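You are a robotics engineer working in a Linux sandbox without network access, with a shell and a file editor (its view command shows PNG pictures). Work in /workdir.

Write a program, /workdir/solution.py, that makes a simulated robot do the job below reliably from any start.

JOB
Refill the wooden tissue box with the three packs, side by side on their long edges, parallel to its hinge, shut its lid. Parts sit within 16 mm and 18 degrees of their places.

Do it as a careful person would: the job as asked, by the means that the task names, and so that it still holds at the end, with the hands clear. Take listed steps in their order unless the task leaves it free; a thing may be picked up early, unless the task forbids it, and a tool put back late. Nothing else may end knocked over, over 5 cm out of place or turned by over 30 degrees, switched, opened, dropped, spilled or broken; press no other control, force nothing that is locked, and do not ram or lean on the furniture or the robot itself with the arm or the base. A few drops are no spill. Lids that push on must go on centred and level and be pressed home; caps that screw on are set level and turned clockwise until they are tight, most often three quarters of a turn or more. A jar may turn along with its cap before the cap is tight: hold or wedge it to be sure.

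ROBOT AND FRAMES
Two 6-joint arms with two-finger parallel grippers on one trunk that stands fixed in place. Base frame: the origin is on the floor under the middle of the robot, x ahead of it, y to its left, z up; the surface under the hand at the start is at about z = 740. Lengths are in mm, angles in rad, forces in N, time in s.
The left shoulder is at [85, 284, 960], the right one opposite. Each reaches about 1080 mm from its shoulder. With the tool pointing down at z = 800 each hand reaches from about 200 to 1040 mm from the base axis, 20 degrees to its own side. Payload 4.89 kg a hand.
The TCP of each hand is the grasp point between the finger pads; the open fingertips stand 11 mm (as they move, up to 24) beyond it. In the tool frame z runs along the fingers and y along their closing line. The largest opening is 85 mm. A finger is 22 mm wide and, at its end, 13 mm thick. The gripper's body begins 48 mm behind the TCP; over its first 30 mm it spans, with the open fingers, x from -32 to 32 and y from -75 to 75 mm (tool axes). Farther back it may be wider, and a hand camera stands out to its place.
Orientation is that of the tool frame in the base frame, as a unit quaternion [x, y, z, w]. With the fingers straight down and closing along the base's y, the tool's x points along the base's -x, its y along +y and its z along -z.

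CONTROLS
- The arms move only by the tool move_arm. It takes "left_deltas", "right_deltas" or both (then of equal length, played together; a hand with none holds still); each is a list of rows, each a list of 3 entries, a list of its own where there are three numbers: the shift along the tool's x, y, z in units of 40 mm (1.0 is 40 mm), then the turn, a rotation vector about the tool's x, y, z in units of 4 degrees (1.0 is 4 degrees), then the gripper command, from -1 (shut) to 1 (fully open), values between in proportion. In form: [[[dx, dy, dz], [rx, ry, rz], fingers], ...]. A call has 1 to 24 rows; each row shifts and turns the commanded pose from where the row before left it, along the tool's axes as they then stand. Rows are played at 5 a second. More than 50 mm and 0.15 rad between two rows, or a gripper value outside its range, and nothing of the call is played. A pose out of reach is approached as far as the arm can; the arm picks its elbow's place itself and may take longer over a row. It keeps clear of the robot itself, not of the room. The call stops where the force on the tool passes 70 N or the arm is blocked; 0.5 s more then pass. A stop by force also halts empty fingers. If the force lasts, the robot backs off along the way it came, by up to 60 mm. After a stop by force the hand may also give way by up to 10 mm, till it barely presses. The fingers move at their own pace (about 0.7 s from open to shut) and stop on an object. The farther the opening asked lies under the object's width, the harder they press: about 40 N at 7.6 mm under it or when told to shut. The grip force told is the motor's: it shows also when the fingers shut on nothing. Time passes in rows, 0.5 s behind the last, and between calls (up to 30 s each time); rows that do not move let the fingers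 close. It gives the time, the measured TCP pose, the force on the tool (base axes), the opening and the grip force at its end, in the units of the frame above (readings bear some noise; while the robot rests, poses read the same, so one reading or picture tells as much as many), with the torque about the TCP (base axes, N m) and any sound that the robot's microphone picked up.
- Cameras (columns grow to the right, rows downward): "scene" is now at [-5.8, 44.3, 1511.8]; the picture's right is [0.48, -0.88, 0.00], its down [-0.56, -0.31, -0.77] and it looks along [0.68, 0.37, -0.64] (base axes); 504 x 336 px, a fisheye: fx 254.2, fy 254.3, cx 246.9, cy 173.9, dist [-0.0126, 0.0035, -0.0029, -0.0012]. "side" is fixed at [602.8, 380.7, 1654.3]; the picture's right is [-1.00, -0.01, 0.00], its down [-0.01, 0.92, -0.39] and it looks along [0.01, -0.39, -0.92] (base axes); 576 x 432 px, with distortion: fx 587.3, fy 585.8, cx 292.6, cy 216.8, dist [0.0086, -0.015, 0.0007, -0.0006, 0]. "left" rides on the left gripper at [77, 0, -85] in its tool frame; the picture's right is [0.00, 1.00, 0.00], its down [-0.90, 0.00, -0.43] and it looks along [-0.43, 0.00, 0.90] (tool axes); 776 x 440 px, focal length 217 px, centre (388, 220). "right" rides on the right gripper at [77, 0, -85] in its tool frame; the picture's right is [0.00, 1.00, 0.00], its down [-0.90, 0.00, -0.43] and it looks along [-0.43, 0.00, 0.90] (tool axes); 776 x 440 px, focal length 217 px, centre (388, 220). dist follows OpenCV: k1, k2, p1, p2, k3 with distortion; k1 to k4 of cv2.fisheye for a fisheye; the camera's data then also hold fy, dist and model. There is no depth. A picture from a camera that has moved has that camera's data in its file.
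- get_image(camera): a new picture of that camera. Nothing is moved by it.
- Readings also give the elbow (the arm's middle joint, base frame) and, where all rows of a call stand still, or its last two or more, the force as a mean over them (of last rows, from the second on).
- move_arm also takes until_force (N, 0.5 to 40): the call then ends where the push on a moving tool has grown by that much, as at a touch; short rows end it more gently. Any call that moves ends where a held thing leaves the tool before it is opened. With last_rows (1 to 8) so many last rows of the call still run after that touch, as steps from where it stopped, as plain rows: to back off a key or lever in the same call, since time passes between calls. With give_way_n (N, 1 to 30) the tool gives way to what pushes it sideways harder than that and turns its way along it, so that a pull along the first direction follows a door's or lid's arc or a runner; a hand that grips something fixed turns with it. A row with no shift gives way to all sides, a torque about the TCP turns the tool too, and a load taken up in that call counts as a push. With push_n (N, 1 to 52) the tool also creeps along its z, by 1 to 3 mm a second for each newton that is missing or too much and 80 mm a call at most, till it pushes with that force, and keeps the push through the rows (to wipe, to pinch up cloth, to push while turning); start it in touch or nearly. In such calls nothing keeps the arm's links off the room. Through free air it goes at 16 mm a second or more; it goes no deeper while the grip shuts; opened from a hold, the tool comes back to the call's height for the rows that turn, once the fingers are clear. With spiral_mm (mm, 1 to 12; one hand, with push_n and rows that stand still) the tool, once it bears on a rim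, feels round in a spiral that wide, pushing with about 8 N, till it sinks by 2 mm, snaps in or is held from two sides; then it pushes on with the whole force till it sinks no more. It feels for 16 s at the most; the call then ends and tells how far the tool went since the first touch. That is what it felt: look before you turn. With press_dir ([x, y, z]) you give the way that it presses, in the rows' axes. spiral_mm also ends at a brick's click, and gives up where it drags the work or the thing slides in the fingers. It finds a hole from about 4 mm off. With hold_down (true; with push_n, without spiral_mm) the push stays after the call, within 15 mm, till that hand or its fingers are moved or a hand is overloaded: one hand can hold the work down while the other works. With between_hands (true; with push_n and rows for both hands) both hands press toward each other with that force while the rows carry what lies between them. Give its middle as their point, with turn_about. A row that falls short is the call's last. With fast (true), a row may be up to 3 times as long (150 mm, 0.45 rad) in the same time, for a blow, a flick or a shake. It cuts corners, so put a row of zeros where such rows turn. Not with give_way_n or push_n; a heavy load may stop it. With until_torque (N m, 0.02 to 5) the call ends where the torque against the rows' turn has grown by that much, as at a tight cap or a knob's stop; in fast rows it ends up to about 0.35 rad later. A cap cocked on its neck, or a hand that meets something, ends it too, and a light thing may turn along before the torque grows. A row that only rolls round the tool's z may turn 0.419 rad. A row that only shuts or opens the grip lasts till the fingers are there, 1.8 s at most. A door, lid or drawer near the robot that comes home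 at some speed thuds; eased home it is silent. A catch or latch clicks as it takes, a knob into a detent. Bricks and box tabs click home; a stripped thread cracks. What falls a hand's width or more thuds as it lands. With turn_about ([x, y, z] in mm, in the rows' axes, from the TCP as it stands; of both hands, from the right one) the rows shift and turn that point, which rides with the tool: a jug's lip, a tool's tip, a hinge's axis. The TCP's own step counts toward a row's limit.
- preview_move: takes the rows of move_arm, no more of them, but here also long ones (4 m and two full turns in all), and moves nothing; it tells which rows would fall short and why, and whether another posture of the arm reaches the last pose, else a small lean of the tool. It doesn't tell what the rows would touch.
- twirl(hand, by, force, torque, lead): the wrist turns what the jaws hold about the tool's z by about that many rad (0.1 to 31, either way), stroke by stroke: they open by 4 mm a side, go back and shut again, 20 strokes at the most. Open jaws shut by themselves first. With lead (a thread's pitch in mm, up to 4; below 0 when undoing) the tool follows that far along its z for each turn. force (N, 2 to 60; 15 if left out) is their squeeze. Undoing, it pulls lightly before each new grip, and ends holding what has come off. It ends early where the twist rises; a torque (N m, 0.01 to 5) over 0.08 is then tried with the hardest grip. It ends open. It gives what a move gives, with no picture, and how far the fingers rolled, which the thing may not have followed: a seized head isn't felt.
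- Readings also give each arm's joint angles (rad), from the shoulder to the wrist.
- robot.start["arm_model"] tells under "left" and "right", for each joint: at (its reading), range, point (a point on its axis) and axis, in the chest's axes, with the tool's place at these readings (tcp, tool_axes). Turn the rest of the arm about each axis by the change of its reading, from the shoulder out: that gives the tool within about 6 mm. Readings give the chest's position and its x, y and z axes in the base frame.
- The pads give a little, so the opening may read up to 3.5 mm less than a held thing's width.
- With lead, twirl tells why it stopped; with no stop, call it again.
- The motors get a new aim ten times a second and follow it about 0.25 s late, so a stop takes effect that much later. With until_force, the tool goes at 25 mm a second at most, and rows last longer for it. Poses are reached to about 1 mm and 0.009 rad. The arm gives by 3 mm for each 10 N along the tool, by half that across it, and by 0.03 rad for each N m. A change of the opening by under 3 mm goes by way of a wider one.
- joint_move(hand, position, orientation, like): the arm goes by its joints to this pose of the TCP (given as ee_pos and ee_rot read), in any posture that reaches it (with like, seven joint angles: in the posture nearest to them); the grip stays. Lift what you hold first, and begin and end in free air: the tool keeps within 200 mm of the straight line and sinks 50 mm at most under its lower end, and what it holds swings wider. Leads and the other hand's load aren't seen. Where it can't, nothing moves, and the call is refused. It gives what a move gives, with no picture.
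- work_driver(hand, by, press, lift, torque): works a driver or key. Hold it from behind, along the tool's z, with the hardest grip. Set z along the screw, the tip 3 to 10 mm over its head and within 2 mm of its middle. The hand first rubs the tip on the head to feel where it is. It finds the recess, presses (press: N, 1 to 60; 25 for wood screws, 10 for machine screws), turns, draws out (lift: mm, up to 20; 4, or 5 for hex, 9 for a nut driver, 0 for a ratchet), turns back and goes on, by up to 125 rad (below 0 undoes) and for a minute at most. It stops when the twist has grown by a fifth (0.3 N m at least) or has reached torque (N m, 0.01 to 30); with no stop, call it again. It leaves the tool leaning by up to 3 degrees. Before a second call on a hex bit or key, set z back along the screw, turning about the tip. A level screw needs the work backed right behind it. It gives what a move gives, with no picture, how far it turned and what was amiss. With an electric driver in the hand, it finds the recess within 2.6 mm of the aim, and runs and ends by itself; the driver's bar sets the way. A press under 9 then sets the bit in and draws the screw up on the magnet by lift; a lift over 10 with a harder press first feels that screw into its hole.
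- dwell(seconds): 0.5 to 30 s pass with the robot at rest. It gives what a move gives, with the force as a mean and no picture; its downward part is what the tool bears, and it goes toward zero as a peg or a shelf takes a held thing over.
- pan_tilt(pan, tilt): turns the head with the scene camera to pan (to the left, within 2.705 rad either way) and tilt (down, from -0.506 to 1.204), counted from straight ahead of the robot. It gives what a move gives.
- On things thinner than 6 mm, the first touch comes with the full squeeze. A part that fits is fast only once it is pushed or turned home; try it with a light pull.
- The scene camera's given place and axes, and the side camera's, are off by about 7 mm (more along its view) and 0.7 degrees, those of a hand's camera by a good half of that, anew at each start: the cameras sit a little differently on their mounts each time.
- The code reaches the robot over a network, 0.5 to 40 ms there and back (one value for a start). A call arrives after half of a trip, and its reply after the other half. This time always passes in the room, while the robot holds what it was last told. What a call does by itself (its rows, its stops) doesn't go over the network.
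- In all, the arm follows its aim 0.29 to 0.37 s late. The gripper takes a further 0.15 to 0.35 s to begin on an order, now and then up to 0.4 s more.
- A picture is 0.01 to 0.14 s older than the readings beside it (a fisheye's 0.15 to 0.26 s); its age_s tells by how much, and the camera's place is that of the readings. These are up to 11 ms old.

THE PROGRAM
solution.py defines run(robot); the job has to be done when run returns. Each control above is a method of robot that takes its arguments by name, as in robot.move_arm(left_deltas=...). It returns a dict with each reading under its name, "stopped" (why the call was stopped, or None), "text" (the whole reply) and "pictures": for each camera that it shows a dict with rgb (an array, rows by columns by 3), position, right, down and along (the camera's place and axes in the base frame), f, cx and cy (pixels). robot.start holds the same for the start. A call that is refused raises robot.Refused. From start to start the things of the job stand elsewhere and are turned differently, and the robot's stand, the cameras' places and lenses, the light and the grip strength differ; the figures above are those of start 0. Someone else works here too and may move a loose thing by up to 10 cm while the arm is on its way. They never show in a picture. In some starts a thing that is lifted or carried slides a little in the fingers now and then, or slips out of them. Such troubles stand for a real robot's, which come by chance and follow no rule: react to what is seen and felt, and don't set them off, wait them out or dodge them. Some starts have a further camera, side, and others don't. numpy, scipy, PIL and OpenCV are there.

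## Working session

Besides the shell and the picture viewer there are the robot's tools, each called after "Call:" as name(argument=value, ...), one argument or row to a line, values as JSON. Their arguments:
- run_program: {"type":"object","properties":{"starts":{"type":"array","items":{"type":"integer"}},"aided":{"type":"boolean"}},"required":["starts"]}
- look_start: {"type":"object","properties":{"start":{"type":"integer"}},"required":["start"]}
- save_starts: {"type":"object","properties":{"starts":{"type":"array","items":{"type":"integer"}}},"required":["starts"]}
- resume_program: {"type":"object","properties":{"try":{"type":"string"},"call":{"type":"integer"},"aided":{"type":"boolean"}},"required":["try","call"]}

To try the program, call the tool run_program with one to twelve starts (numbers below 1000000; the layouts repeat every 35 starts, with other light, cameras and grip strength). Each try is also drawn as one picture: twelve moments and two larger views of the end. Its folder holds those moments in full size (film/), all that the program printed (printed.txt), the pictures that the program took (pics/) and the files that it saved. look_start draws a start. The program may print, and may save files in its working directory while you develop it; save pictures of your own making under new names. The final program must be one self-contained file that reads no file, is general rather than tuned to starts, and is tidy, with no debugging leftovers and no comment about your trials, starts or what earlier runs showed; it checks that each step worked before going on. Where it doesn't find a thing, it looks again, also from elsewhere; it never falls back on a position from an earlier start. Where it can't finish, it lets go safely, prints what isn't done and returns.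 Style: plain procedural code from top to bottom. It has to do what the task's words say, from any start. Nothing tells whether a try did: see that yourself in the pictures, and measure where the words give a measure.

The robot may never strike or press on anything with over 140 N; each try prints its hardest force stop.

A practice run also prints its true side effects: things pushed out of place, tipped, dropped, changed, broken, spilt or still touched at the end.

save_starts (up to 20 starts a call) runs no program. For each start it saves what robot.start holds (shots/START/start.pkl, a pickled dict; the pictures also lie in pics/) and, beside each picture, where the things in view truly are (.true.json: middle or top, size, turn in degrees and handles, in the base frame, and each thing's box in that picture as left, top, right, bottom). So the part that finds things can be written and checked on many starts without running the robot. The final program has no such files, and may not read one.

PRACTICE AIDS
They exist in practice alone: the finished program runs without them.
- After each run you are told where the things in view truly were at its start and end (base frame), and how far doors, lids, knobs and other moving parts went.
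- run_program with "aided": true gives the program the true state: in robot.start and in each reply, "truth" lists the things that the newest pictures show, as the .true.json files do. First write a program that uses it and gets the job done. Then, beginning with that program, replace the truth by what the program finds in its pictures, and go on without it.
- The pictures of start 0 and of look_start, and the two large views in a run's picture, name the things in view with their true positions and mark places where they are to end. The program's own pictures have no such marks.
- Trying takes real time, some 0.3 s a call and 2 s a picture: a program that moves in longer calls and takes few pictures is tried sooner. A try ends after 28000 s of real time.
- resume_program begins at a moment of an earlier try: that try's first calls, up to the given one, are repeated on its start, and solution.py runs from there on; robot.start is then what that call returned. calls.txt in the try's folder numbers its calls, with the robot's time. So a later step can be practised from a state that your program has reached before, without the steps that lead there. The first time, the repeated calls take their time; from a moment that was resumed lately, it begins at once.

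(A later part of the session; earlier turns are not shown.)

View /workdir/pics/m0.png

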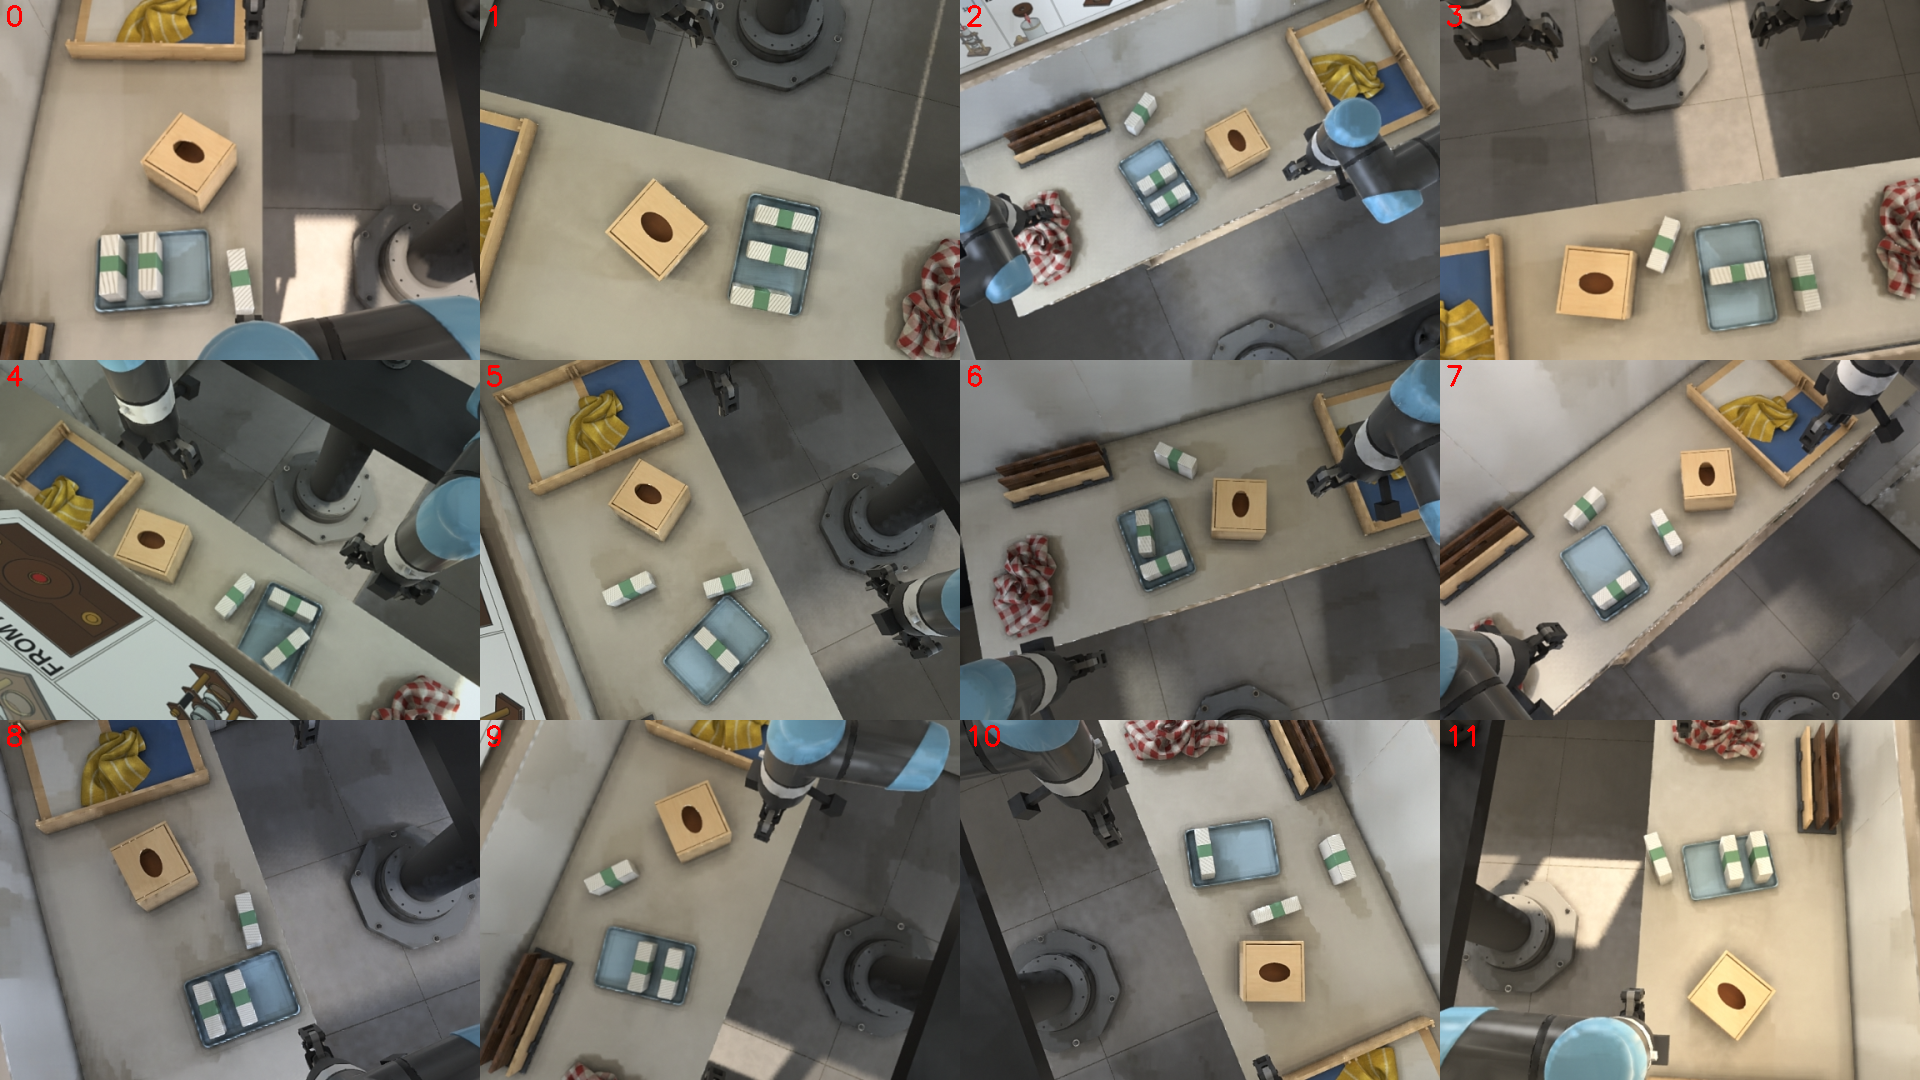

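```bash
cd /workdir; cat > lib.py <<'E'
import numpy as np, cv2, pickle
from scipy.spatial.transform import Rotation as Rot
S={}
def unit(v): v=np.asarray(v,float); return v/np.linalg.norm(v)
def pose(hand):
    r=S['last']; return np.array(r[hand+'_ee_pos'],float), Rot.from_quat(r[hand+'_ee_rot']).as_matrix()
def frame(z,y):
    z=unit(z); y=np.asarray(y,float); y=unit(y-z*(y@z)); return np.column_stack([np.cross(y,z),y,z])
def rows_to(p0,R0,p1,R1,g,step=45.,turn=0.14):
    rv=Rot.from_matrix(R0.T@R1).as_rotvec()
    n=int(max(1,np.ceil(np.linalg.norm(p1-p0)/step),np.ceil(np.linalg.norm(rv)/turn)))
    rows=[];R=R0
    for i in range(n):
        rows.append([(R.T@(p1-p0)/n/40).tolist(),(rv/n/np.radians(4)).tolist(),float(g)])
        R=R@Rot.from_rotvec(rv/n).as_matrix()
    return rows
def play(hand,rows,**kw):
    for i in range(0,len(rows),24):
        r=S['robot'].move_arm(**{hand+'_deltas':rows[i:i+24]},**kw); S['last']=r
        if r['stopped']: print('STOP',r['stopped']); break
    return r
def goto(hand,p,R,g,step=45.,turn=.14,**kw):
    p0,R0=pose(hand)
    r=play(hand,rows_to(p0,R0,np.array(p,float),R,g,step,turn),**kw)
    p1,R1=pose(hand)
    print('goto',np.round(p,1),'err',np.round(p1-p,1),round(np.degrees(Rot.from_matrix(R1.T@R).magnitude()),2),'F',r[hand+'_contact_force'],'open',r[hand+'_opening'],r[hand+'_gripper_force'],'t',r['time'])
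    return r
def thing(r,name): return [t for t in r['truth'] if t['name']==name]
def snap(cam,name):
    r=S['robot'].get_image(camera=cam)
    p=r['pictures'][cam]
    pickle.dump((p,r.get('truth'),{k:v for k,v in r.items() if k not in('pictures','truth')}),open(name+'.pkl','wb'))
    cv2.imwrite(name+'.png',p['rgb'][:,:,::-1])
    return r
CAM=np.array([77,0,-85.]); ALONG=np.array([-0.4288,0,0.9034])
def lookpose(target,d,dist,ydir):
    # camera looks along d at target from dist
    d=unit(d); y=np.asarray(ydir,float); y=unit(y-d*(y@d))
    Rc=np.column_stack([np.cross(y,d),y,d])
    Rt=np.column_stack([np.cross([0,1,0],ALONG),[0,1,0],ALONG])
    R=Rc@Rt.T; R=Rot.from_matrix(R).as_matrix()
    return np.array(target)-d*dist-R@CAM,R
E
cat lib.py > solution.py; cat >> solution.py <<'E'
def run(robot):
    S['robot']=robot;S['last']=robot.start
    print(type(robot.start['truth']),robot.start['truth'])
    tr=robot.start['truth']
    if isinstance(tr,dict): tr=tr.get('things',tr)
    b=[t for t in tr if t['name']=='wooden tissue box'][0]
    c=np.array(b['centre']);c[2]=832
    R=frame([0,0,-1],[0,1,0])
    r=goto('right',c+[0,0,120],R,1)
    print(r['text'],r.keys(),r['pictures'].keys())
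    r=snap('right','v0');print(r['text'],r.keys())
    a=np.radians(b['yaw'])
    for k in range(-2,2):
        y=np.array([np.cos(a+np.pi/2*k+np.pi),np.sin(a+np.pi/2*k+np.pi),0])
        R=frame([0,0,-1],y)
        if k==-2: goto('right',c+[0,0,120],frame([0,0,-1],y+[0,1,0]),1)
        goto('right',c+[0,0,32]+R[:,0]*15,R,1)
        snap('right',f'v{k+3}')
E
```

```text
(no output)
```

Call:
run_program(
  starts=[0],
  aided=true,
)

```text
start 0: the program ran to its end; ended at 17 s after 11 calls; force stops 0; side effects: none; picture: runs/004_start0/film.png
truly, at the start (base frame, mm): wooden tissue box middle [707.0, -25.0, 786.0], turned -32.0 degrees; tissue pack middle [607.0, 205.0, 776.0], turned 100.0 degrees; tissue pack middle [768.0, 177.0, 780.0], turned -85.0 degrees; tissue pack middle [834.0, 184.0, 780.0], turned -85.0 degrees; tissue box lid middle [704.0, -29.0, 829.0], turned to -0.0 degrees (shut 0.0, open 104.0); red checked tea towel middle [740.0, 538.0, 759.0]; yellow dish cloth middle [796.0, -414.0, 762.0]; blue stock tray middle [768.0, 177.0, 748.0], turned -85.0 degrees; bamboo linen crate middle [800.0, -440.0, 765.0], turned -90.0 degrees
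truly, at the end (base frame, mm): wooden tissue box middle [707.0, -25.0, 786.0], turned -32.0 degrees; tissue pack middle [607.0, 205.0, 776.0], turned 100.0 degrees; tissue pack middle [768.0, 177.0, 780.0], turned -85.0 degrees; tissue pack middle [834.0, 184.0, 780.0], turned -85.0 degrees; tissue box lid middle [704.0, -29.0, 829.0], turned to -0.0 degrees (shut 0.0, open 104.0); blue stock tray middle [768.0, 177.0, 748.0], turned -85.0 degrees; red checked tea towel middle [740.0, 538.0, 759.0]; yellow dish cloth middle [796.0, -414.0, 762.0]; bamboo linen crate middle [800.0, -440.0, 765.0], turned -90.0 degrees
truly, parts that move: tissue box lid turns from 0 (shut) to 104 (open) degrees: -0 at the start, -0 to -0 on the way, -0 at the end
a towel', 'centre': [740.0, 538.0, 759.0], 'corners': [[621.0, 610.0, 754.0], [619.0, 524.0, 741.0], [835.0, 473.0, 751.0], [858.0, 525.0, 741.0]], 'top_z': 797.0}, {'name': 'yellow dish cloth', 'centre': [796.0, -414.0, 762.0], 'corners': [[801.0, -326.0, 750.0], [724.0, -466.0, 781.0], [810.0, -500.0, 751.0], [898.0, -339.0, 752.0]], 'top_z': 793.0}, {'name': 'blue stock tray', 'centre': [768.0, 177.0, 748.0], 'size': [140.0, 210.0, 16.0], 'yaw': -85.0, 'tilt': 0, 'foot_top_z': [740.0, 756.0]}, {'name': 'bamboo linen crate', 'centre': [800.0, -440.0, 765.0], 'size': [274.0, 390.0, 50.0], 'yaw': -90.0, 'tilt': 0, 'foot_top_z': [740.0, 790.0]}]
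goto [707. -25. 952.] err [-1.3 -2.1  2.1] 0.0 F [0.1, -0.5, 0.7] open 84.8 0.1 t 2.5
time: 2.5
left_ee_pos: [597.0, 382.5, 1082.6]
left_ee_rot: [0.0, 1.0, 0.0, 0.0]
left_contact_force: [-0.2, 0.0, 0.4]
left_torque: [-0.03, 0.03, -0.03]
left_opening: 85.1
left_gripper_force: 0.0
left_joint angles: [-0.182, 0.08, 0.0, 1.642, 1.723, 1.571, -0.182]
left_elbow: [96.0, 420.9, 1384.4]
right_ee_pos: [705.7, -27.1, 954.1]
right_ee_rot: [0.0, 1.0, 0.0, 0.0]
right_contact_force: [0.1, -0.5, 0.7]
right_torque: [0.0, 0.02, -0.01]
right_opening: 84.8
right_gripper_force: 0.1
right_joint angles: [0.368, 0.67, 0.0, 1.15, 1.82, 1.571, 0.368]
right_elbow: [304.6, -316.4, 1290.9]
right joints allow a turn about the tool's z of: [2.618, -3.316]
chest position: [-0.2, 0.0, 960.1]
chest axes: [[1.0, 0.0, 0.0], [0.0, 1.0, 0.0], [0.0, 0.0, 1.0]]
head pan, tilt: [0.504, 0.689] dict_keys(['stopped', 'text', 'time', 'left_ee_pos', 'left_ee_rot', 'left_contact_force', 'left_torque', 'left_opening', 'left_gripper_force', 'left_joint angles', 'left_elbow', 'right_ee_pos', 'right_ee_rot', 'right_contact_force', 'right_torque', 'right_opening', 'right_gripper_force', 'right_joint angles', 'right_elbow', "right joints allow a turn about the tool's z of", 'chest position', 'chest axes', 'head pan, tilt', 'truth', 'pictures']) dict_keys([])
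taken dict_keys(['stopped', 'text', 'taken', 'truth', 'pictures'])
goto [707. -25. 952.] err [ 1.6  2.  -1.2] 0.26 F [-0.4, 0.3, 0.4] open 84.8 0.1 t 5.7
goto [714.9 -12.3 864. ] err [ 0.3  2.2 -0.4] 0.28 F [-0.8, -0.5, -0.2] open 84.8 0.0 t 7.9
goto [694.3 -17.1 864. ] err [-0.4 -1.8 -1.1] 0.42 F [-0.2, 0.2, -0.5] open 84.8 0.0 t 11.0
goto [699.1 -37.7 864. ] err [-0.6 -0.1  1.1] 0.15 F [0.0, -0.6, 0.4] open 84.8 0.0 t 14.0
goto [719.7 -32.9 864. ] err [ 0.6 -0.3  0.7] 0.3 F [0.2, 0.3, 0.1] open 84.8 0.0 t 17.1
```

```bash
cd /workdir; ls -R runs/004_start0 | head -60; cat runs/004_start0/calls.txt; cd runs/004_start0; python3 -c "
import cv2,numpy as np
ims=[cv2.resize(cv2.imread(f'v{k}.png')[:400,188:588],None,fx=2,fy=2,interpolation=cv2.INTER_CUBIC) for k in range(1,5)]
cv2.imwrite('/workdir/pics/a.png',np.vstack([np.hstack(ims[:2]),np.hstack(ims[2:])]))"
```

```text
runs/004_start0:
calls.txt
film
film.png
pics
printed.txt
solution.py
v0.pkl
v0.png
v1.pkl
v1.png
v2.pkl
v2.png
v3.pkl
v3.png
v4.pkl
v4.png

runs/004_start0/film:
00_0s.png
01_0s.png
02_6s.png
03_6s.png
04_6s.png
05_11s.png
06_11s.png
07_17s.png
08_17s.png
09_17s.png
10_17s.png
11_17s.png

runs/004_start0/pics:
000_left.json
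000_left.png
000_right.json
000_right.png
000_scene.json
000_scene.png
000_side.json
000_side.png
002_right.json
002_right.png
006_right.json
006_right.png
009_right.json
009_right.png
011_right.json
011_right.png
014_right.json
014_right.png
1 2.5 s move_arm
2 2.6 s get_image
3 5.7 s move_arm
4 7.9 s move_arm
5 7.9 s get_image
6 11.0 s move_arm
7 11.0 s get_image
8 14.0 s move_arm
9 14.0 s get_image
10 17.1 s move_arm
11 17.1 s get_image
```

View /workdir/pics/a.png

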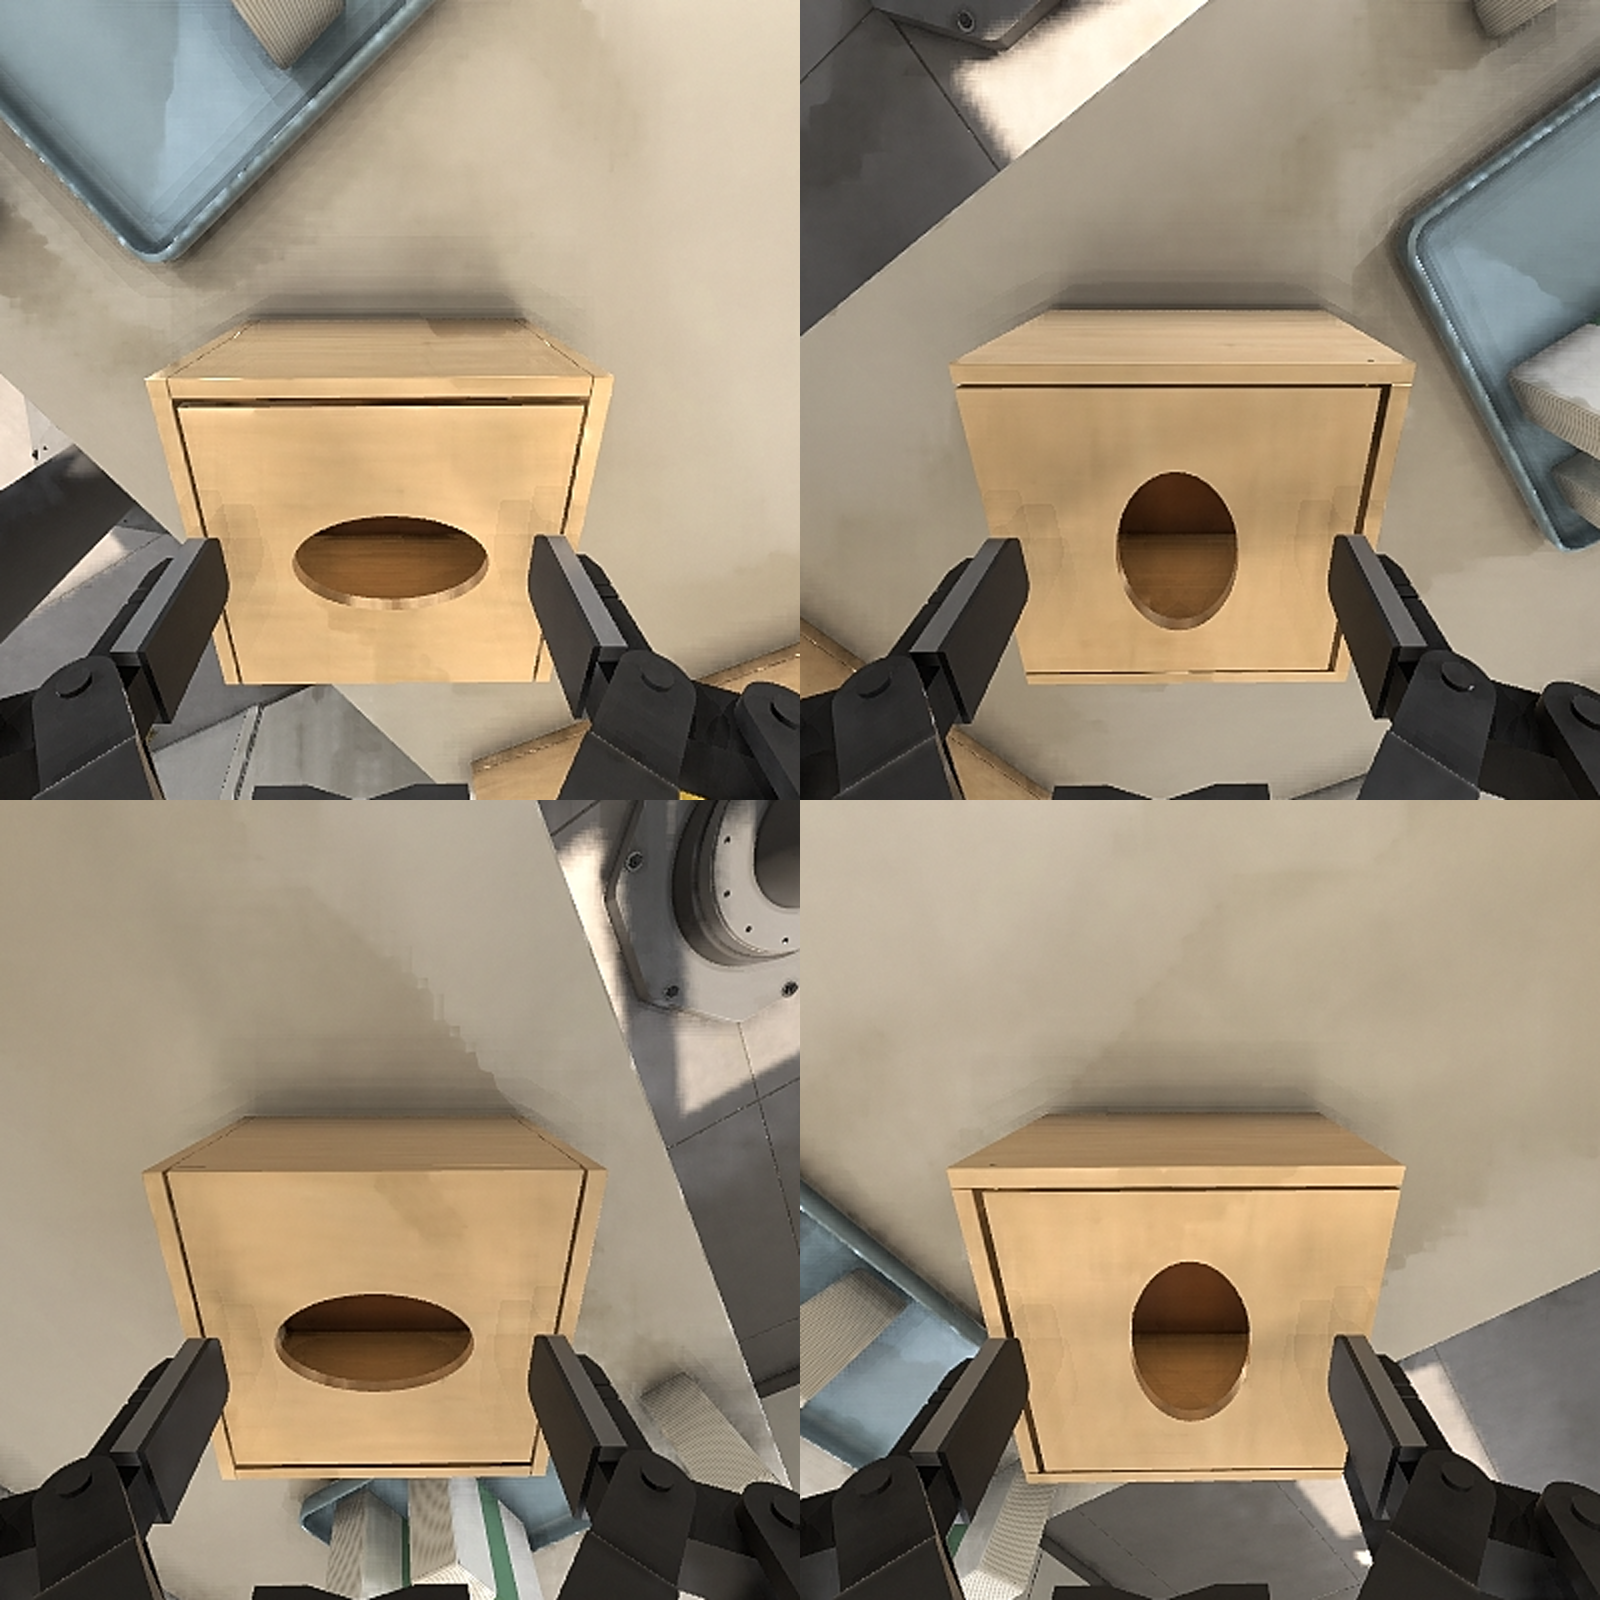

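View /workdir/runs/004_start0/film.png

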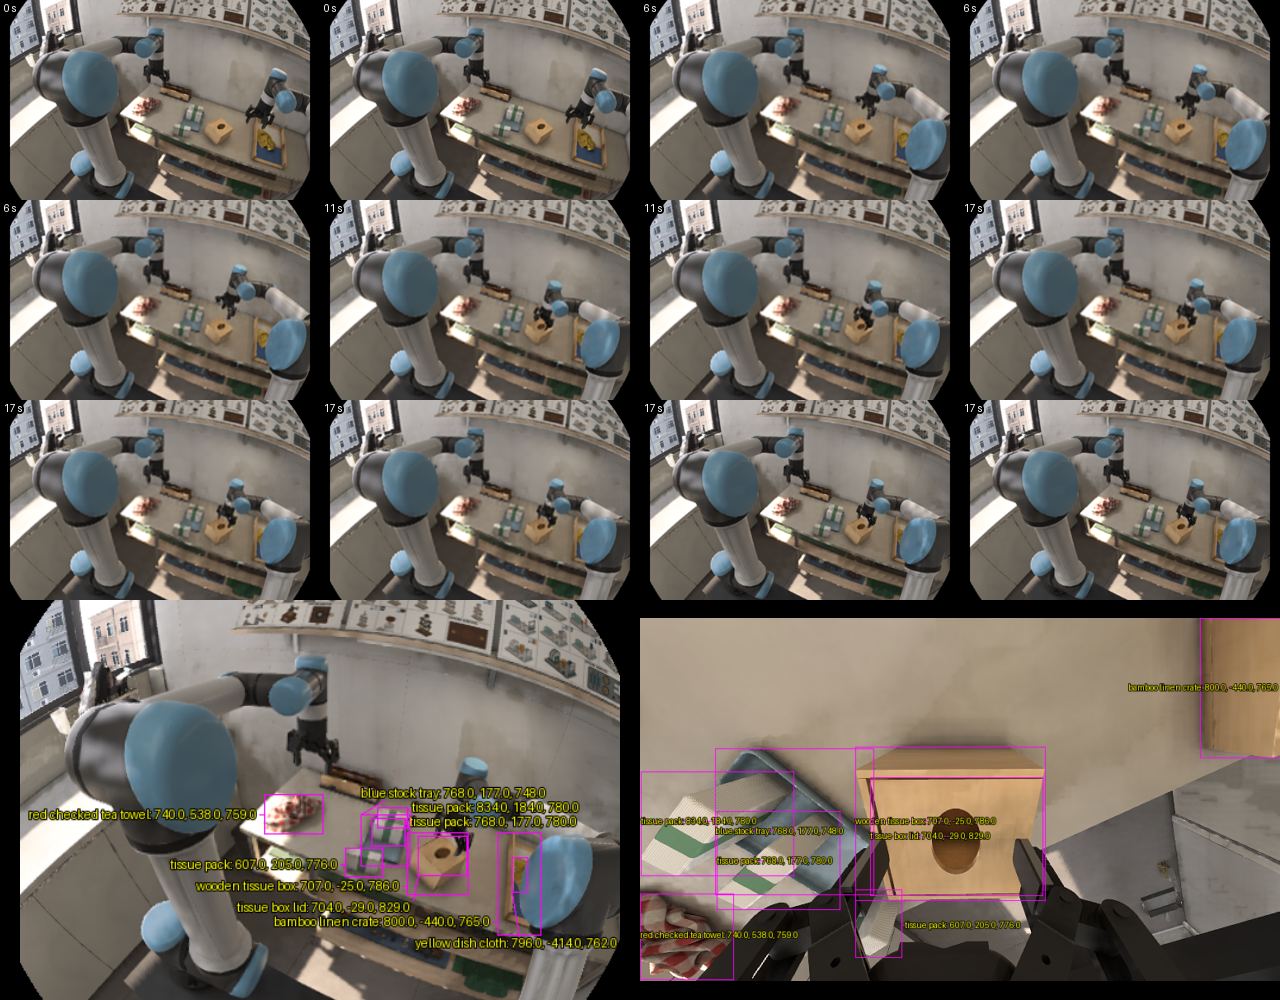

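```bash
cd /workdir; cat > vis.py <<'E'
import numpy as np,cv2,pickle
def project(p,P):
    d=np.asarray(P,float)-p['position']
    z=d@p['along']
    return np.stack([p['cx']+p['f']*(d@p['right'])/z,p['cy']+p['f']*(d@p['down'])/z],-1)
def rect(p,c,u,v,hu,hv,s,interp=cv2.INTER_CUBIC):
    a=np.arange(-hu,hu+1e-6,1/s);b=np.arange(hv,-hv-1e-6,-1/s)
    P=np.array(c)+a[None,:,None]*np.array(u)+b[:,None,None]*np.array(v)
    q=project(p,P).astype(np.float32)
    return cv2.remap(p['rgb'],q[...,0],q[...,1],interp)
def grid(im,hu,hv,s,step=10):
    im=np.ascontiguousarray(im)
    for a in range(-int(hu)//step*step,int(hu)+1,step):
        x=int((a+hu)*s); cv2.line(im,(x,0),(x,12),(255,0,0),1); cv2.line(im,(x,int(hv*s)-4),(x,int(hv*s)+4),(255,0,0),1);cv2.putText(im,str(a),(x-8,24),0,.35,(255,0,0))
    for a in range(-int(hv)//step*step,int(hv)+1,step):
        y=int((hv-a)*s); cv2.line(im,(0,y),(12,y),(255,0,0),1);cv2.line(im,(int(hu*s)-4,y),(int(hu*s)+4,y),(255,0,0),1); cv2.putText(im,str(a),(14,y+4),0,.35,(255,0,0))
    return im
E
python3 -c "
from vis import *
a=np.radians(-32);u=np.array([np.cos(a),np.sin(a),0]);v=np.array([-u[1],u[0],0])
ims=[]
for k in range(1,5):
    p=pickle.load(open(f'runs/004_start0/v{k}.pkl','rb'))[0]
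    ims.append(grid(rect(p,[707,-25,832],u,v,80,80,4),80,80,4))
cv2.imwrite('pics/a.png',np.vstack([np.hstack(ims[:2]),np.hstack(ims[2:])])[:,:,::-1])
"
```

```text
(no output)
```

View /workdir/pics/a.png

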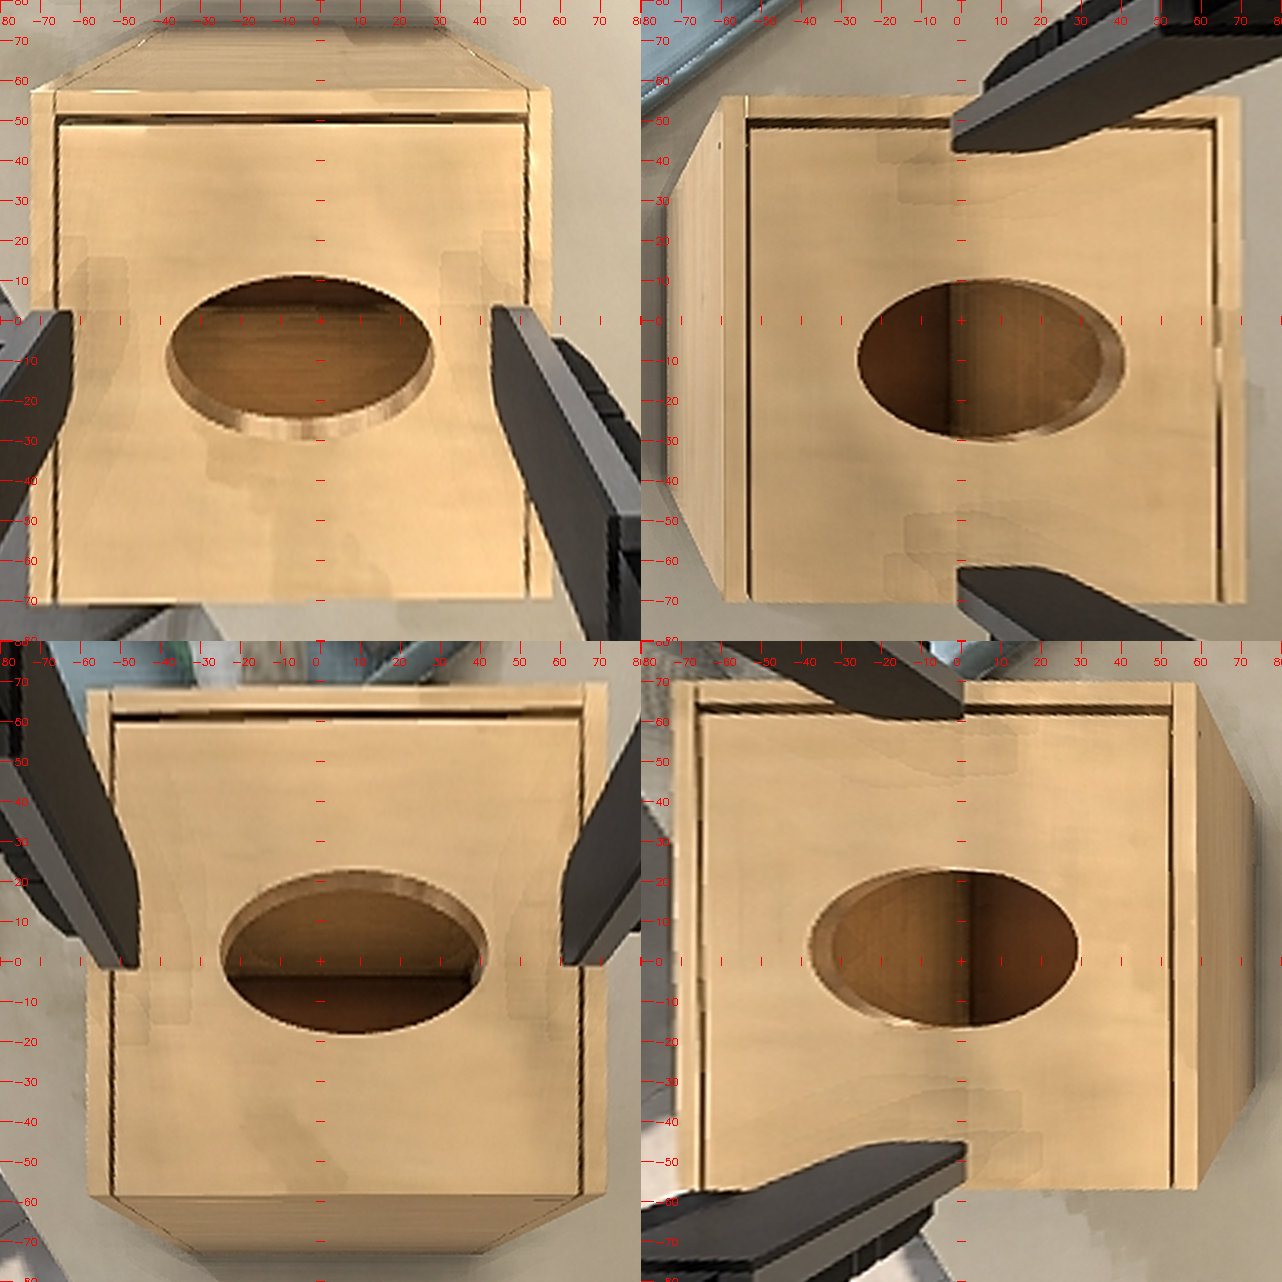

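```bash
cd /workdir; cat > lib.py <<'E'
import numpy as np, cv2, pickle
from scipy.spatial.transform import Rotation as Rot
S={}
UP=np.array([0,0,1.])
def unit(v): v=np.asarray(v,float); return v/np.linalg.norm(v)
def rot(axis,deg): return Rot.from_rotvec(unit(axis)*np.radians(deg)).as_matrix()
def pose(hand):
    r=S['last']; return np.array(r[hand+'_ee_pos'],float), Rot.from_quat(r[hand+'_ee_rot']).as_matrix()
def init(robot):
    S['robot']=robot;S['last']=robot.start
    if 'left_ee_pos' not in robot.start: S['last']=robot.dwell(seconds=0.5)
    for h in('left','right'): S[h]=pose(h)
def frame(z,y):
    z=unit(z); y=np.asarray(y,float); y=unit(y-z*(y@z)); return np.column_stack([np.cross(y,z),y,z])
def G(mm): return float(np.clip(mm/42.5-1,-1,1))
def rows_to(p0,R0,p1,R1,g,step=45.,turn=0.14):
    rv=Rot.from_matrix(R0.T@R1).as_rotvec()
    n=int(max(1,np.ceil(np.linalg.norm(p1-p0)/step),np.ceil(np.linalg.norm(rv)/turn)))
    rows=[];R=R0
    for i in range(n):
        rows.append([(R.T@(p1-p0)/n/40).tolist(),(rv/n/np.radians(4)).tolist(),G(g)])
        R=R@Rot.from_rotvec(rv/n).as_matrix()
    return rows
def path(hand,way,step=45.,turn=.14,hold=0,tag='',**kw):
    p0,R0=S[hand];rows=[]
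    for p,R,g in way:
        p=np.array(p,float);rows+=rows_to(p0,R0,p,R,g,step,turn);p0,R0=p,R
    rows+=[[[0,0,0],[0,0,0],G(g)]]*hold
    S[hand]=(p0,R0)
    for i in range(0,len(rows),24):
        r=S['robot'].move_arm(**{hand+'_deltas':rows[i:i+24]},**kw); S['last']=r
        if r['stopped']:
            print('STOP',r['stopped']); S['last']=S['robot'].dwell(seconds=.5); S[hand]=pose(hand); break
    p1,R1=pose(hand);r=S['last']
    extra={k:v for k,v in r.items() if 'sound' in k or 'hear' in k}
    print(tag,'at',np.round(p1,1),'err',np.round(p1-p0,1),round(np.degrees(Rot.from_matrix(R1.T@R0).magnitude()),2),'F',r[hand+'_contact_force'],'open',r[hand+'_opening'],r[hand+'_gripper_force'],'t',r['time'],extra)
    return r
def goto(hand,p,R,g,**kw): return path(hand,[(p,R,g)],**kw)
def thing(r,name): return [t for t in r['truth'] if t['name']==name]
def state(r):
    for t in r['truth']:
        if t['name']=='wooden tissue box': print('   box',t['centre'],t['yaw'],t['tilt'],end='')
        if t['name']=='tissue box lid': print('   lid',t['now'],end='')
    print()
def snap(cam,name):
    r=S['robot'].get_image(camera=cam)
    p=r['pictures'][cam]
    pickle.dump((p,r.get('truth'),{k:v for k,v in S['last'].items() if k not in('pictures','truth')}),open(name+'.pkl','wb'))
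    cv2.imwrite(name+'.png',p['rgb'][:,:,::-1])
    return r
CAM=np.array([77,0,-85.]); ALONG=np.array([-0.4288,0,0.9034])
def lookpose(target,d,dist,ydir):
    d=unit(d); y=np.asarray(ydir,float); y=unit(y-d*(y@d))
    Rc=np.column_stack([np.cross(y,d),y,d])
    Rt=np.column_stack([np.cross([0,1,0],ALONG),[0,1,0],ALONG])
    R=Rc@Rt.T; R=Rot.from_matrix(R).as_matrix()
    return np.array(target)-d*dist-R@CAM,R
def boxframe(r):
    b=thing(r,'wooden tissue box')[0]
    c=np.array(b['centre']);c[2]=832
    a=np.radians(b['yaw']);u=np.array([np.cos(a),np.sin(a),0]);v=np.cross(UP,u)
    return c,u,v
E
cat lib.py > solution.py; cat >> solution.py <<'E'
def run(robot):
    init(robot)
    c,u,v=boxframe(robot.start)
    H='right'
    R=frame(-UP,v)
    for g in (0,41,60):
        goto(H,c-43*v*(g==0)+35*v*(g>0)+UP*35,R if g==0 else frame(-UP,u if u[1]>0 else -u),g,hold=3)
        r=goto(H,S[H][0]-UP*30,S[H][1],g,step=2,until_force=3,tag=f'touch {g}')
        goto(H,S[H][0]+UP*20,S[H][1],g)
    Rl=rot(u,-5)@R
    goto(H,c-43*v+UP*50,Rl,56,hold=2)
    goto(H,c-42*v+UP*10,Rl,56,step=10,hold=2)
    state(snap(H,'a0'))
    goto(H,c-42*v+UP*10,Rl,37,hold=6)
    state(snap(H,'a1'))
    piv=c+51.6*v-3*UP
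    p0=S[H][0]
    for th in (10,20,30,40):
        path(H,[(piv+rot(u,-t)@(p0-piv),rot(u,-t)@Rl,37) for t in np.arange(th-8,th+1,2)],hold=3)
        state(snap(H,f'a{th}'))
    r=goto(H,*S[H],56,hold=1);state(r);print(r['text'])
    for i in range(3):
        r=robot.dwell(seconds=.5);state(r)
    state(snap(H,'a99'))
E
```

```text
(no output)
```

Call:
run_program(
  starts=[0],
  aided=true,
)

```text
start 0: the program ran to its end; ended at 41 s after 30 calls; force stops 0; side effects: none; picture: runs/005_start0/film.png
truly, at the start (base frame, mm): wooden tissue box middle [707.0, -25.0, 786.0], turned -32.0 degrees; tissue pack middle [607.0, 205.0, 776.0], turned 100.0 degrees; tissue pack middle [768.0, 177.0, 780.0], turned -85.0 degrees; tissue pack middle [834.0, 184.0, 780.0], turned -85.0 degrees; tissue box lid middle [704.0, -29.0, 829.0], turned to -0.0 degrees (shut 0.0, open 104.0); red checked tea towel middle [740.0, 538.0, 759.0]; yellow dish cloth middle [796.0, -414.0, 762.0]; blue stock tray middle [768.0, 177.0, 748.0], turned -85.0 degrees; bamboo linen crate middle [800.0, -440.0, 765.0], turned -90.0 degrees
truly, at the end (base frame, mm): wooden tissue box middle [704.0, -26.0, 786.0], turned -31.0 degrees; tissue pack middle [607.0, 205.0, 776.0], turned 100.0 degrees; tissue pack middle [768.0, 177.0, 780.0], turned -85.0 degrees; tissue pack middle [834.0, 184.0, 780.0], turned -85.0 degrees; tissue box lid middle [701.0, -30.0, 829.0], turned to -0.0 degrees (shut 0.0, open 104.0); blue stock tray middle [768.0, 177.0, 748.0], turned -85.0 degrees; red checked tea towel middle [740.0, 538.0, 759.0]; yellow dish cloth middle [796.0, -414.0, 762.0]; bamboo linen crate middle [800.0, -440.0, 765.0], turned -90.0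 degrees
truly, parts that move: tissue box lid turns from 0 (shut) to 104 (open) degrees: -0 at the start, -0 to 36.6 on the way, -0 at the end
hand): the force on the tool changed by as much as was asked; the commanded pose now lies on the row's line, as far along as the tool got
touch 60 at [726.    4.2 850.8] err [ 0.5 -0.5 13.8] 0.23 F [-0.2, 0.5, -0.1] open 60.9 0.0 t 19.1 {}
 at [725.2   5.  870.6] err [-0.8  0.8 -0.2] 0.0 F [-0.2, 0.9, 0.3] open 60.9 0.1 t 19.9 {}
 at [684.4 -61.1 882.7] err [0.2 0.4 0.7] 0.17 F [-0.6, 0.2, 0.1] open 56.7 0.0 t 23.3 {}
 at [684.6 -61.  842.8] err [-0.1 -0.4  0.8] 0.17 F [-0.2, -0.7, 0.3] open 56.7 0.2 t 25.3 {}
   box [707.0, -25.0, 786.0] -32.0 0   lid -0.0
 at [684.6 -61.2 843.1] err [-0.1 -0.6  1.1] 0.27 F [0.4, 0.1, -0.9] open 41.9 19.1 t 28.0 {}
   box [706.0, -26.0, 786.0] -32.0 0   lid 0.0
 at [686.2 -57.4 858.6] err [-0.5  0.1  0.5] 0.43 F [-0.3, -0.2, 0.8] open 41.9 18.2 t 30.3 {}
   box [705.0, -25.0, 786.0] -32.0 0   lid 9.7
 at [688.7 -51.6 874.1] err [-1.4  0.5  0.9] 0.14 F [0.4, -0.2, 0.8] open 41.9 18.8 t 32.6 {}
   box [704.0, -25.0, 786.0] -31.0 0   lid 19.9
 at [693.7 -44.8 887.3] err [-1.1 -0.3  0.2] 0.15 F [-0.8, 0.2, -0.5] open 41.9 18.4 t 34.8 {}
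   box [705.0, -25.0, 786.0] -31.0 0   lid 29.6
 at [696.4 -39.6 896.3] err [-4.4 -4.6 -2.8] 3.54 F [-0.4, 0.7, -1.7] open 41.9 18.7 t 36.3 {}
   box [704.0, -26.0, 786.0] -31.0 0   lid 36.6
 at [696.4 -39.6 896.1] err [-4.4 -4.6 -3. ] 3.54 F [-0.1, 0.5, 0.0] open 55.9 0.0 t 37.8 {'heard': 'thud'}
   box [704.0, -26.0, 786.0] -31.0 0   lid -0.0
time: 37.8
left_ee_pos: [597.0, 382.4, 1082.5]
left_ee_rot: [0.0, 1.0, 0.0, 0.0]
left_contact_force: [-0.6, -0.1, 0.2]
left_mean force: [0.13, -0.19, -0.04]
left_torque: [0.0, 0.0, -0.01]
left_opening: 85.1
left_gripper_force: 0.1
left_joint angles: [-0.182, 0.08, 0.0, 1.642, 1.723, 1.571, -0.182]
left_elbow: [96.9, 419.5, 1386.7]
right_ee_pos: [696.4, -39.6, 896.1]
right_ee_rot: [0.257, 0.899, -0.341, -0.095]
right_contact_force: [-0.1, 0.5, 0.0]
right_mean force: [-0.14, 0.09, -0.45]
right_torque: [0.02, 0.01, 0.0]
right_opening: 55.9
right_gripper_force: 0.0
right_joint angles: [0.471, 1.3, 0.0, 0.106, 0.761, 1.925, 1.147]
right_elbow: [422.1, -227.0, 1072.0]
right joints allow a turn about the tool's z of: [1.92, -4.189]
chest position: [-0.2, 0.0, 960.1]
chest axes: [[1.0, 0.0, 0.0], [0.0, 1.0, 0.0], [0.0, 0.0, 1.0]]
head pan, tilt: [0.504, 0.689]
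heard: thud
   box [704.0, -26.0, 786.0] -31.0 0   lid -0.0
   box [704.0, -26.0, 786.0] -31.0 0   lid -0.0
   box [704.0, -26.0, 786.0] -31.0 0   lid -0.0
   box [704.0, -26.0, 786.0] -31.0 0   lid -0.0
```

```bash
cd /workdir; head -12 runs/005_start0/printed.txt; cd runs/005_start0; python3 -c "
import cv2,numpy as np
ims=[cv2.resize(cv2.imread(f'a{k}.png')[100:440,188:588],None,fx=1.5,fy=1.5,interpolation=cv2.INTER_CUBIC) for k in (0,1,30,99)]
cv2.imwrite('/workdir/pics/a.png',np.vstack([np.hstack(ims[:2]),np.hstack(ims[2:])]))"
```

```text
 at [682.9 -62.  867.7] err [-1.3 -0.5  0.7] 0.2 F [0.9, 0.2, 0.5] open 0.0 32.8 t 2.5 {}
STOP stopped in row 8 (right hand): the force on the tool changed by as much as was asked; the commanded pose now lies on the row's line, as far along as the tool got
touch 0 at [684.7 -60.9 855.8] err [ 0.5  0.6 18.8] 0.2 F [-0.4, -0.3, 0.9] open 0.0 30.1 t 5.6 {}
 at [684.1 -61.9 874.7] err [-0.6 -1.  -1.1] 0.11 F [-0.2, -0.8, -0.4] open 0.0 32.3 t 6.4 {}
 at [725.2   4.6 866.4] err [-0.3 -0.1 -0.6] 0.33 F [0.5, 0.7, -0.7] open 40.6 0.1 t 10.1 {}
STOP stopped in row 8 (right hand): the force on the tool changed by as much as was asked; the commanded pose now lies on the row's line, as far along as the tool got
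touch 41 at [725.1   4.6 854.3] err [-0.4 -0.1 17.3] 0.33 F [-0.1, 1.1, -0.7] open 40.6 0.1 t 13.3 {}
 at [724.8   3.3 874.4] err [-0.3 -1.3  0.1] 0.0 F [0.0, -0.4, 0.9] open 40.6 0.0 t 14.1 {}
 at [724.8   3.5 867. ] err [-0.7 -1.2  0. ] 0.23 F [0.1, 0.0, -0.4] open 60.9 0.0 t 15.5 {}
STOP stopped in row 10 (right hand): the force on the tool changed by as much as was asked; the commanded pose now lies on the row's line, as far along as the tool got
touch 60 at [726.    4.2 850.8] err [ 0.5 -0.5 13.8] 0.23 F [-0.2, 0.5, -0.1] open 60.9 0.0 t 19.1 {}
 at [725.2   5.  870.6] err [-0.8  0.8 -0.2] 0.0 F [-0.2, 0.9, 0.3] open 60.9 0.1 t 19.9 {}
```

View /workdir/pics/a.png

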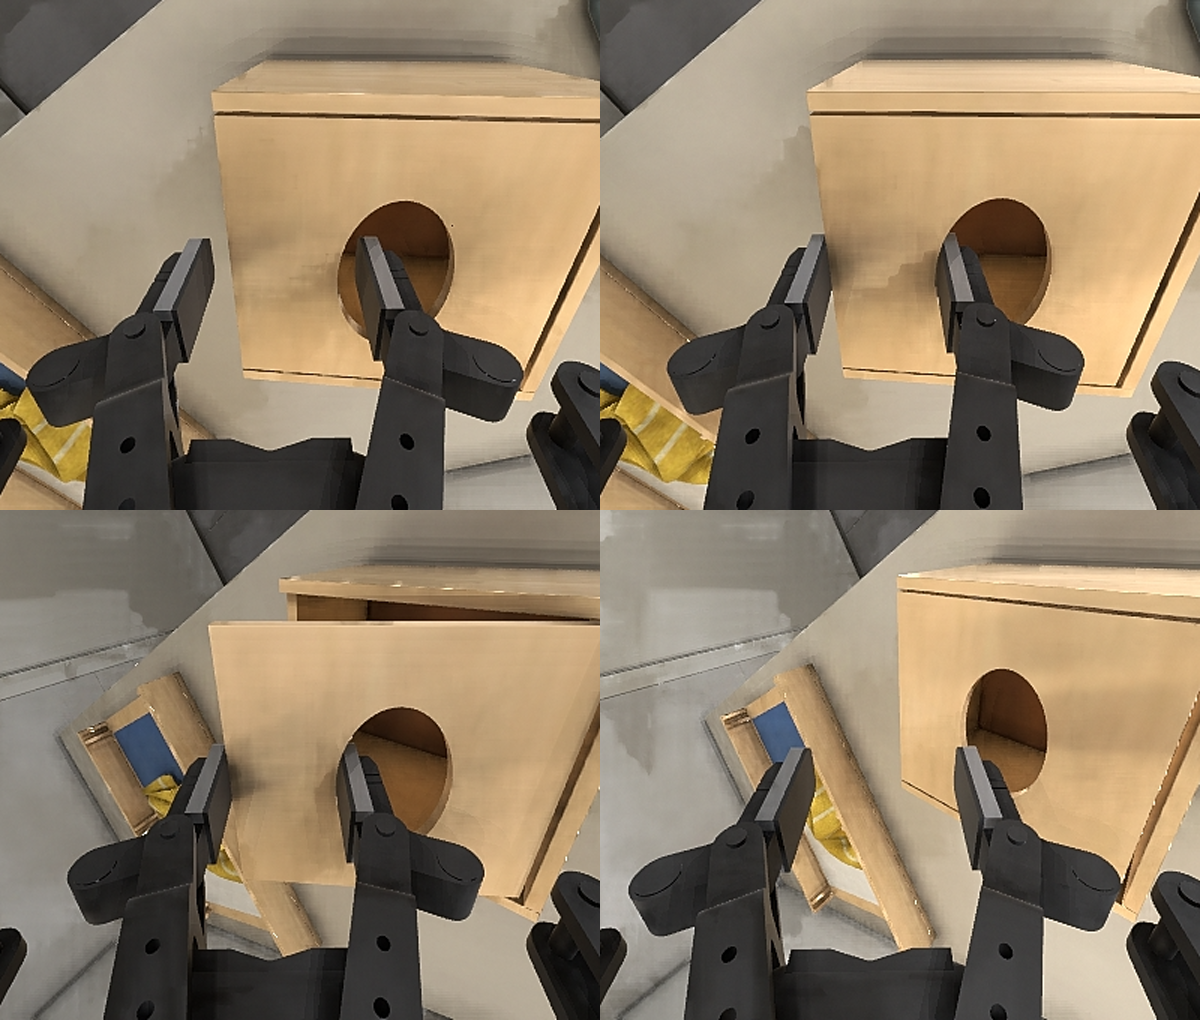

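```bash
cd /workdir; cat >> lib.py <<'E'
def tipz(g): return 24-57.15+np.sqrt(57.15**2-(g/2-6.2)**2)
def lidpose(c,u,v,th,beta,g,slide,depth,sgn=1):
    """front pad against the lid's lower front corner, tip reaching depth beyond that corner"""
    piv=c+51.6*v-3*UP
    corner=piv+rot(u,-th)@(-115.1*v-3*UP)+slide*v
    R=rot(u,-beta)@frame(-UP,sgn*v)
    return corner+R[:,1]*sgn*g/2-R[:,2]*(tipz(g)-depth),R,g
E
cat lib.py > solution.py; cat >> solution.py <<'E'
def run(robot):
    init(robot)
    c,u,v=boxframe(robot.start)
    H='right'
    p,R,g=lidpose(c,u,v,0,4,52,-4,6)
    goto(H,p+UP*50,R,g,hold=2)
    goto(H,p,R,g,step=10,hold=2)
    path(H,[lidpose(c,u,v,0,4,52,1,6)],step=1)
    state(S['last'])
    sl=lambda t:1+min(t,20)*.3
    for a,b in((0,6),(6,12),(12,20),(20,30),(30,45),(45,62)):
        r=path(H,[lidpose(c,u,v,t,4,52,sl(t),6) for t in np.linspace(a,b,5)[1:]],hold=2)
        print(b,end='');state(r)
    r=goto(H,*S[H][:2],20,hold=5);state(r)
    for a,b in((72,80),(80,90),(90,98),(98,104)):
        r=path(H,[lidpose(c,u,v,t,4,20,7-max(0,t-90)*.8,14) for t in np.linspace(a,b,5)[1:]],hold=2)
        print(b,end='');state(r)
    r=goto(H,S[H][0]+UP*50,S[H][1],20);state(r)
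    c,u,v=boxframe(r)
    R=frame(-UP,u)
    goto(H,c+UP*150,frame(-UP,v),85)
    goto(H,c+UP*80-v*10,rot(u,25)@frame(-UP,-u),85,hold=2) if 0 else None
    goto(H,c+UP*150-v*30,frame(-UP,v),85)
    goto(H,c+UP*50-v*30,frame(-UP,v),85,hold=2)
    snap(H,'b0')
    goto(H,c+UP*150-v*30,frame(-UP,v),85)
    goto(H,c+UP*150-v*30,frame(-UP,-u),85)
    goto(H,c+UP*60-v*10,frame(-UP,-u),85,hold=2)
    snap(H,'b1')
    # look at the left gripper
    goto(H,c+UP*200,frame(-UP,[0,1,0]),85)
    goto('left',[650,200,950],frame(-UP,[1,0,0]),32,hold=4)
    p,R=lookpose([650,200,990],[0,1,-.25],260,[-1,0,0])
    goto(H,p,R,85,hold=3)
    snap(H,'g32')
    goto('left',[650,200,950],frame(-UP,[1,0,0]),0,hold=6)
    snap(H,'g0')
    goto('left',[650,200,950],frame(-UP,[1,0,0]),85,hold=6)
    snap(H,'g85')
    goto('left',[650,200,950],frame(-UP,[0,1,0]),0,hold=6)
    snap(H,'gside')
E
```

```text
(no output)
```

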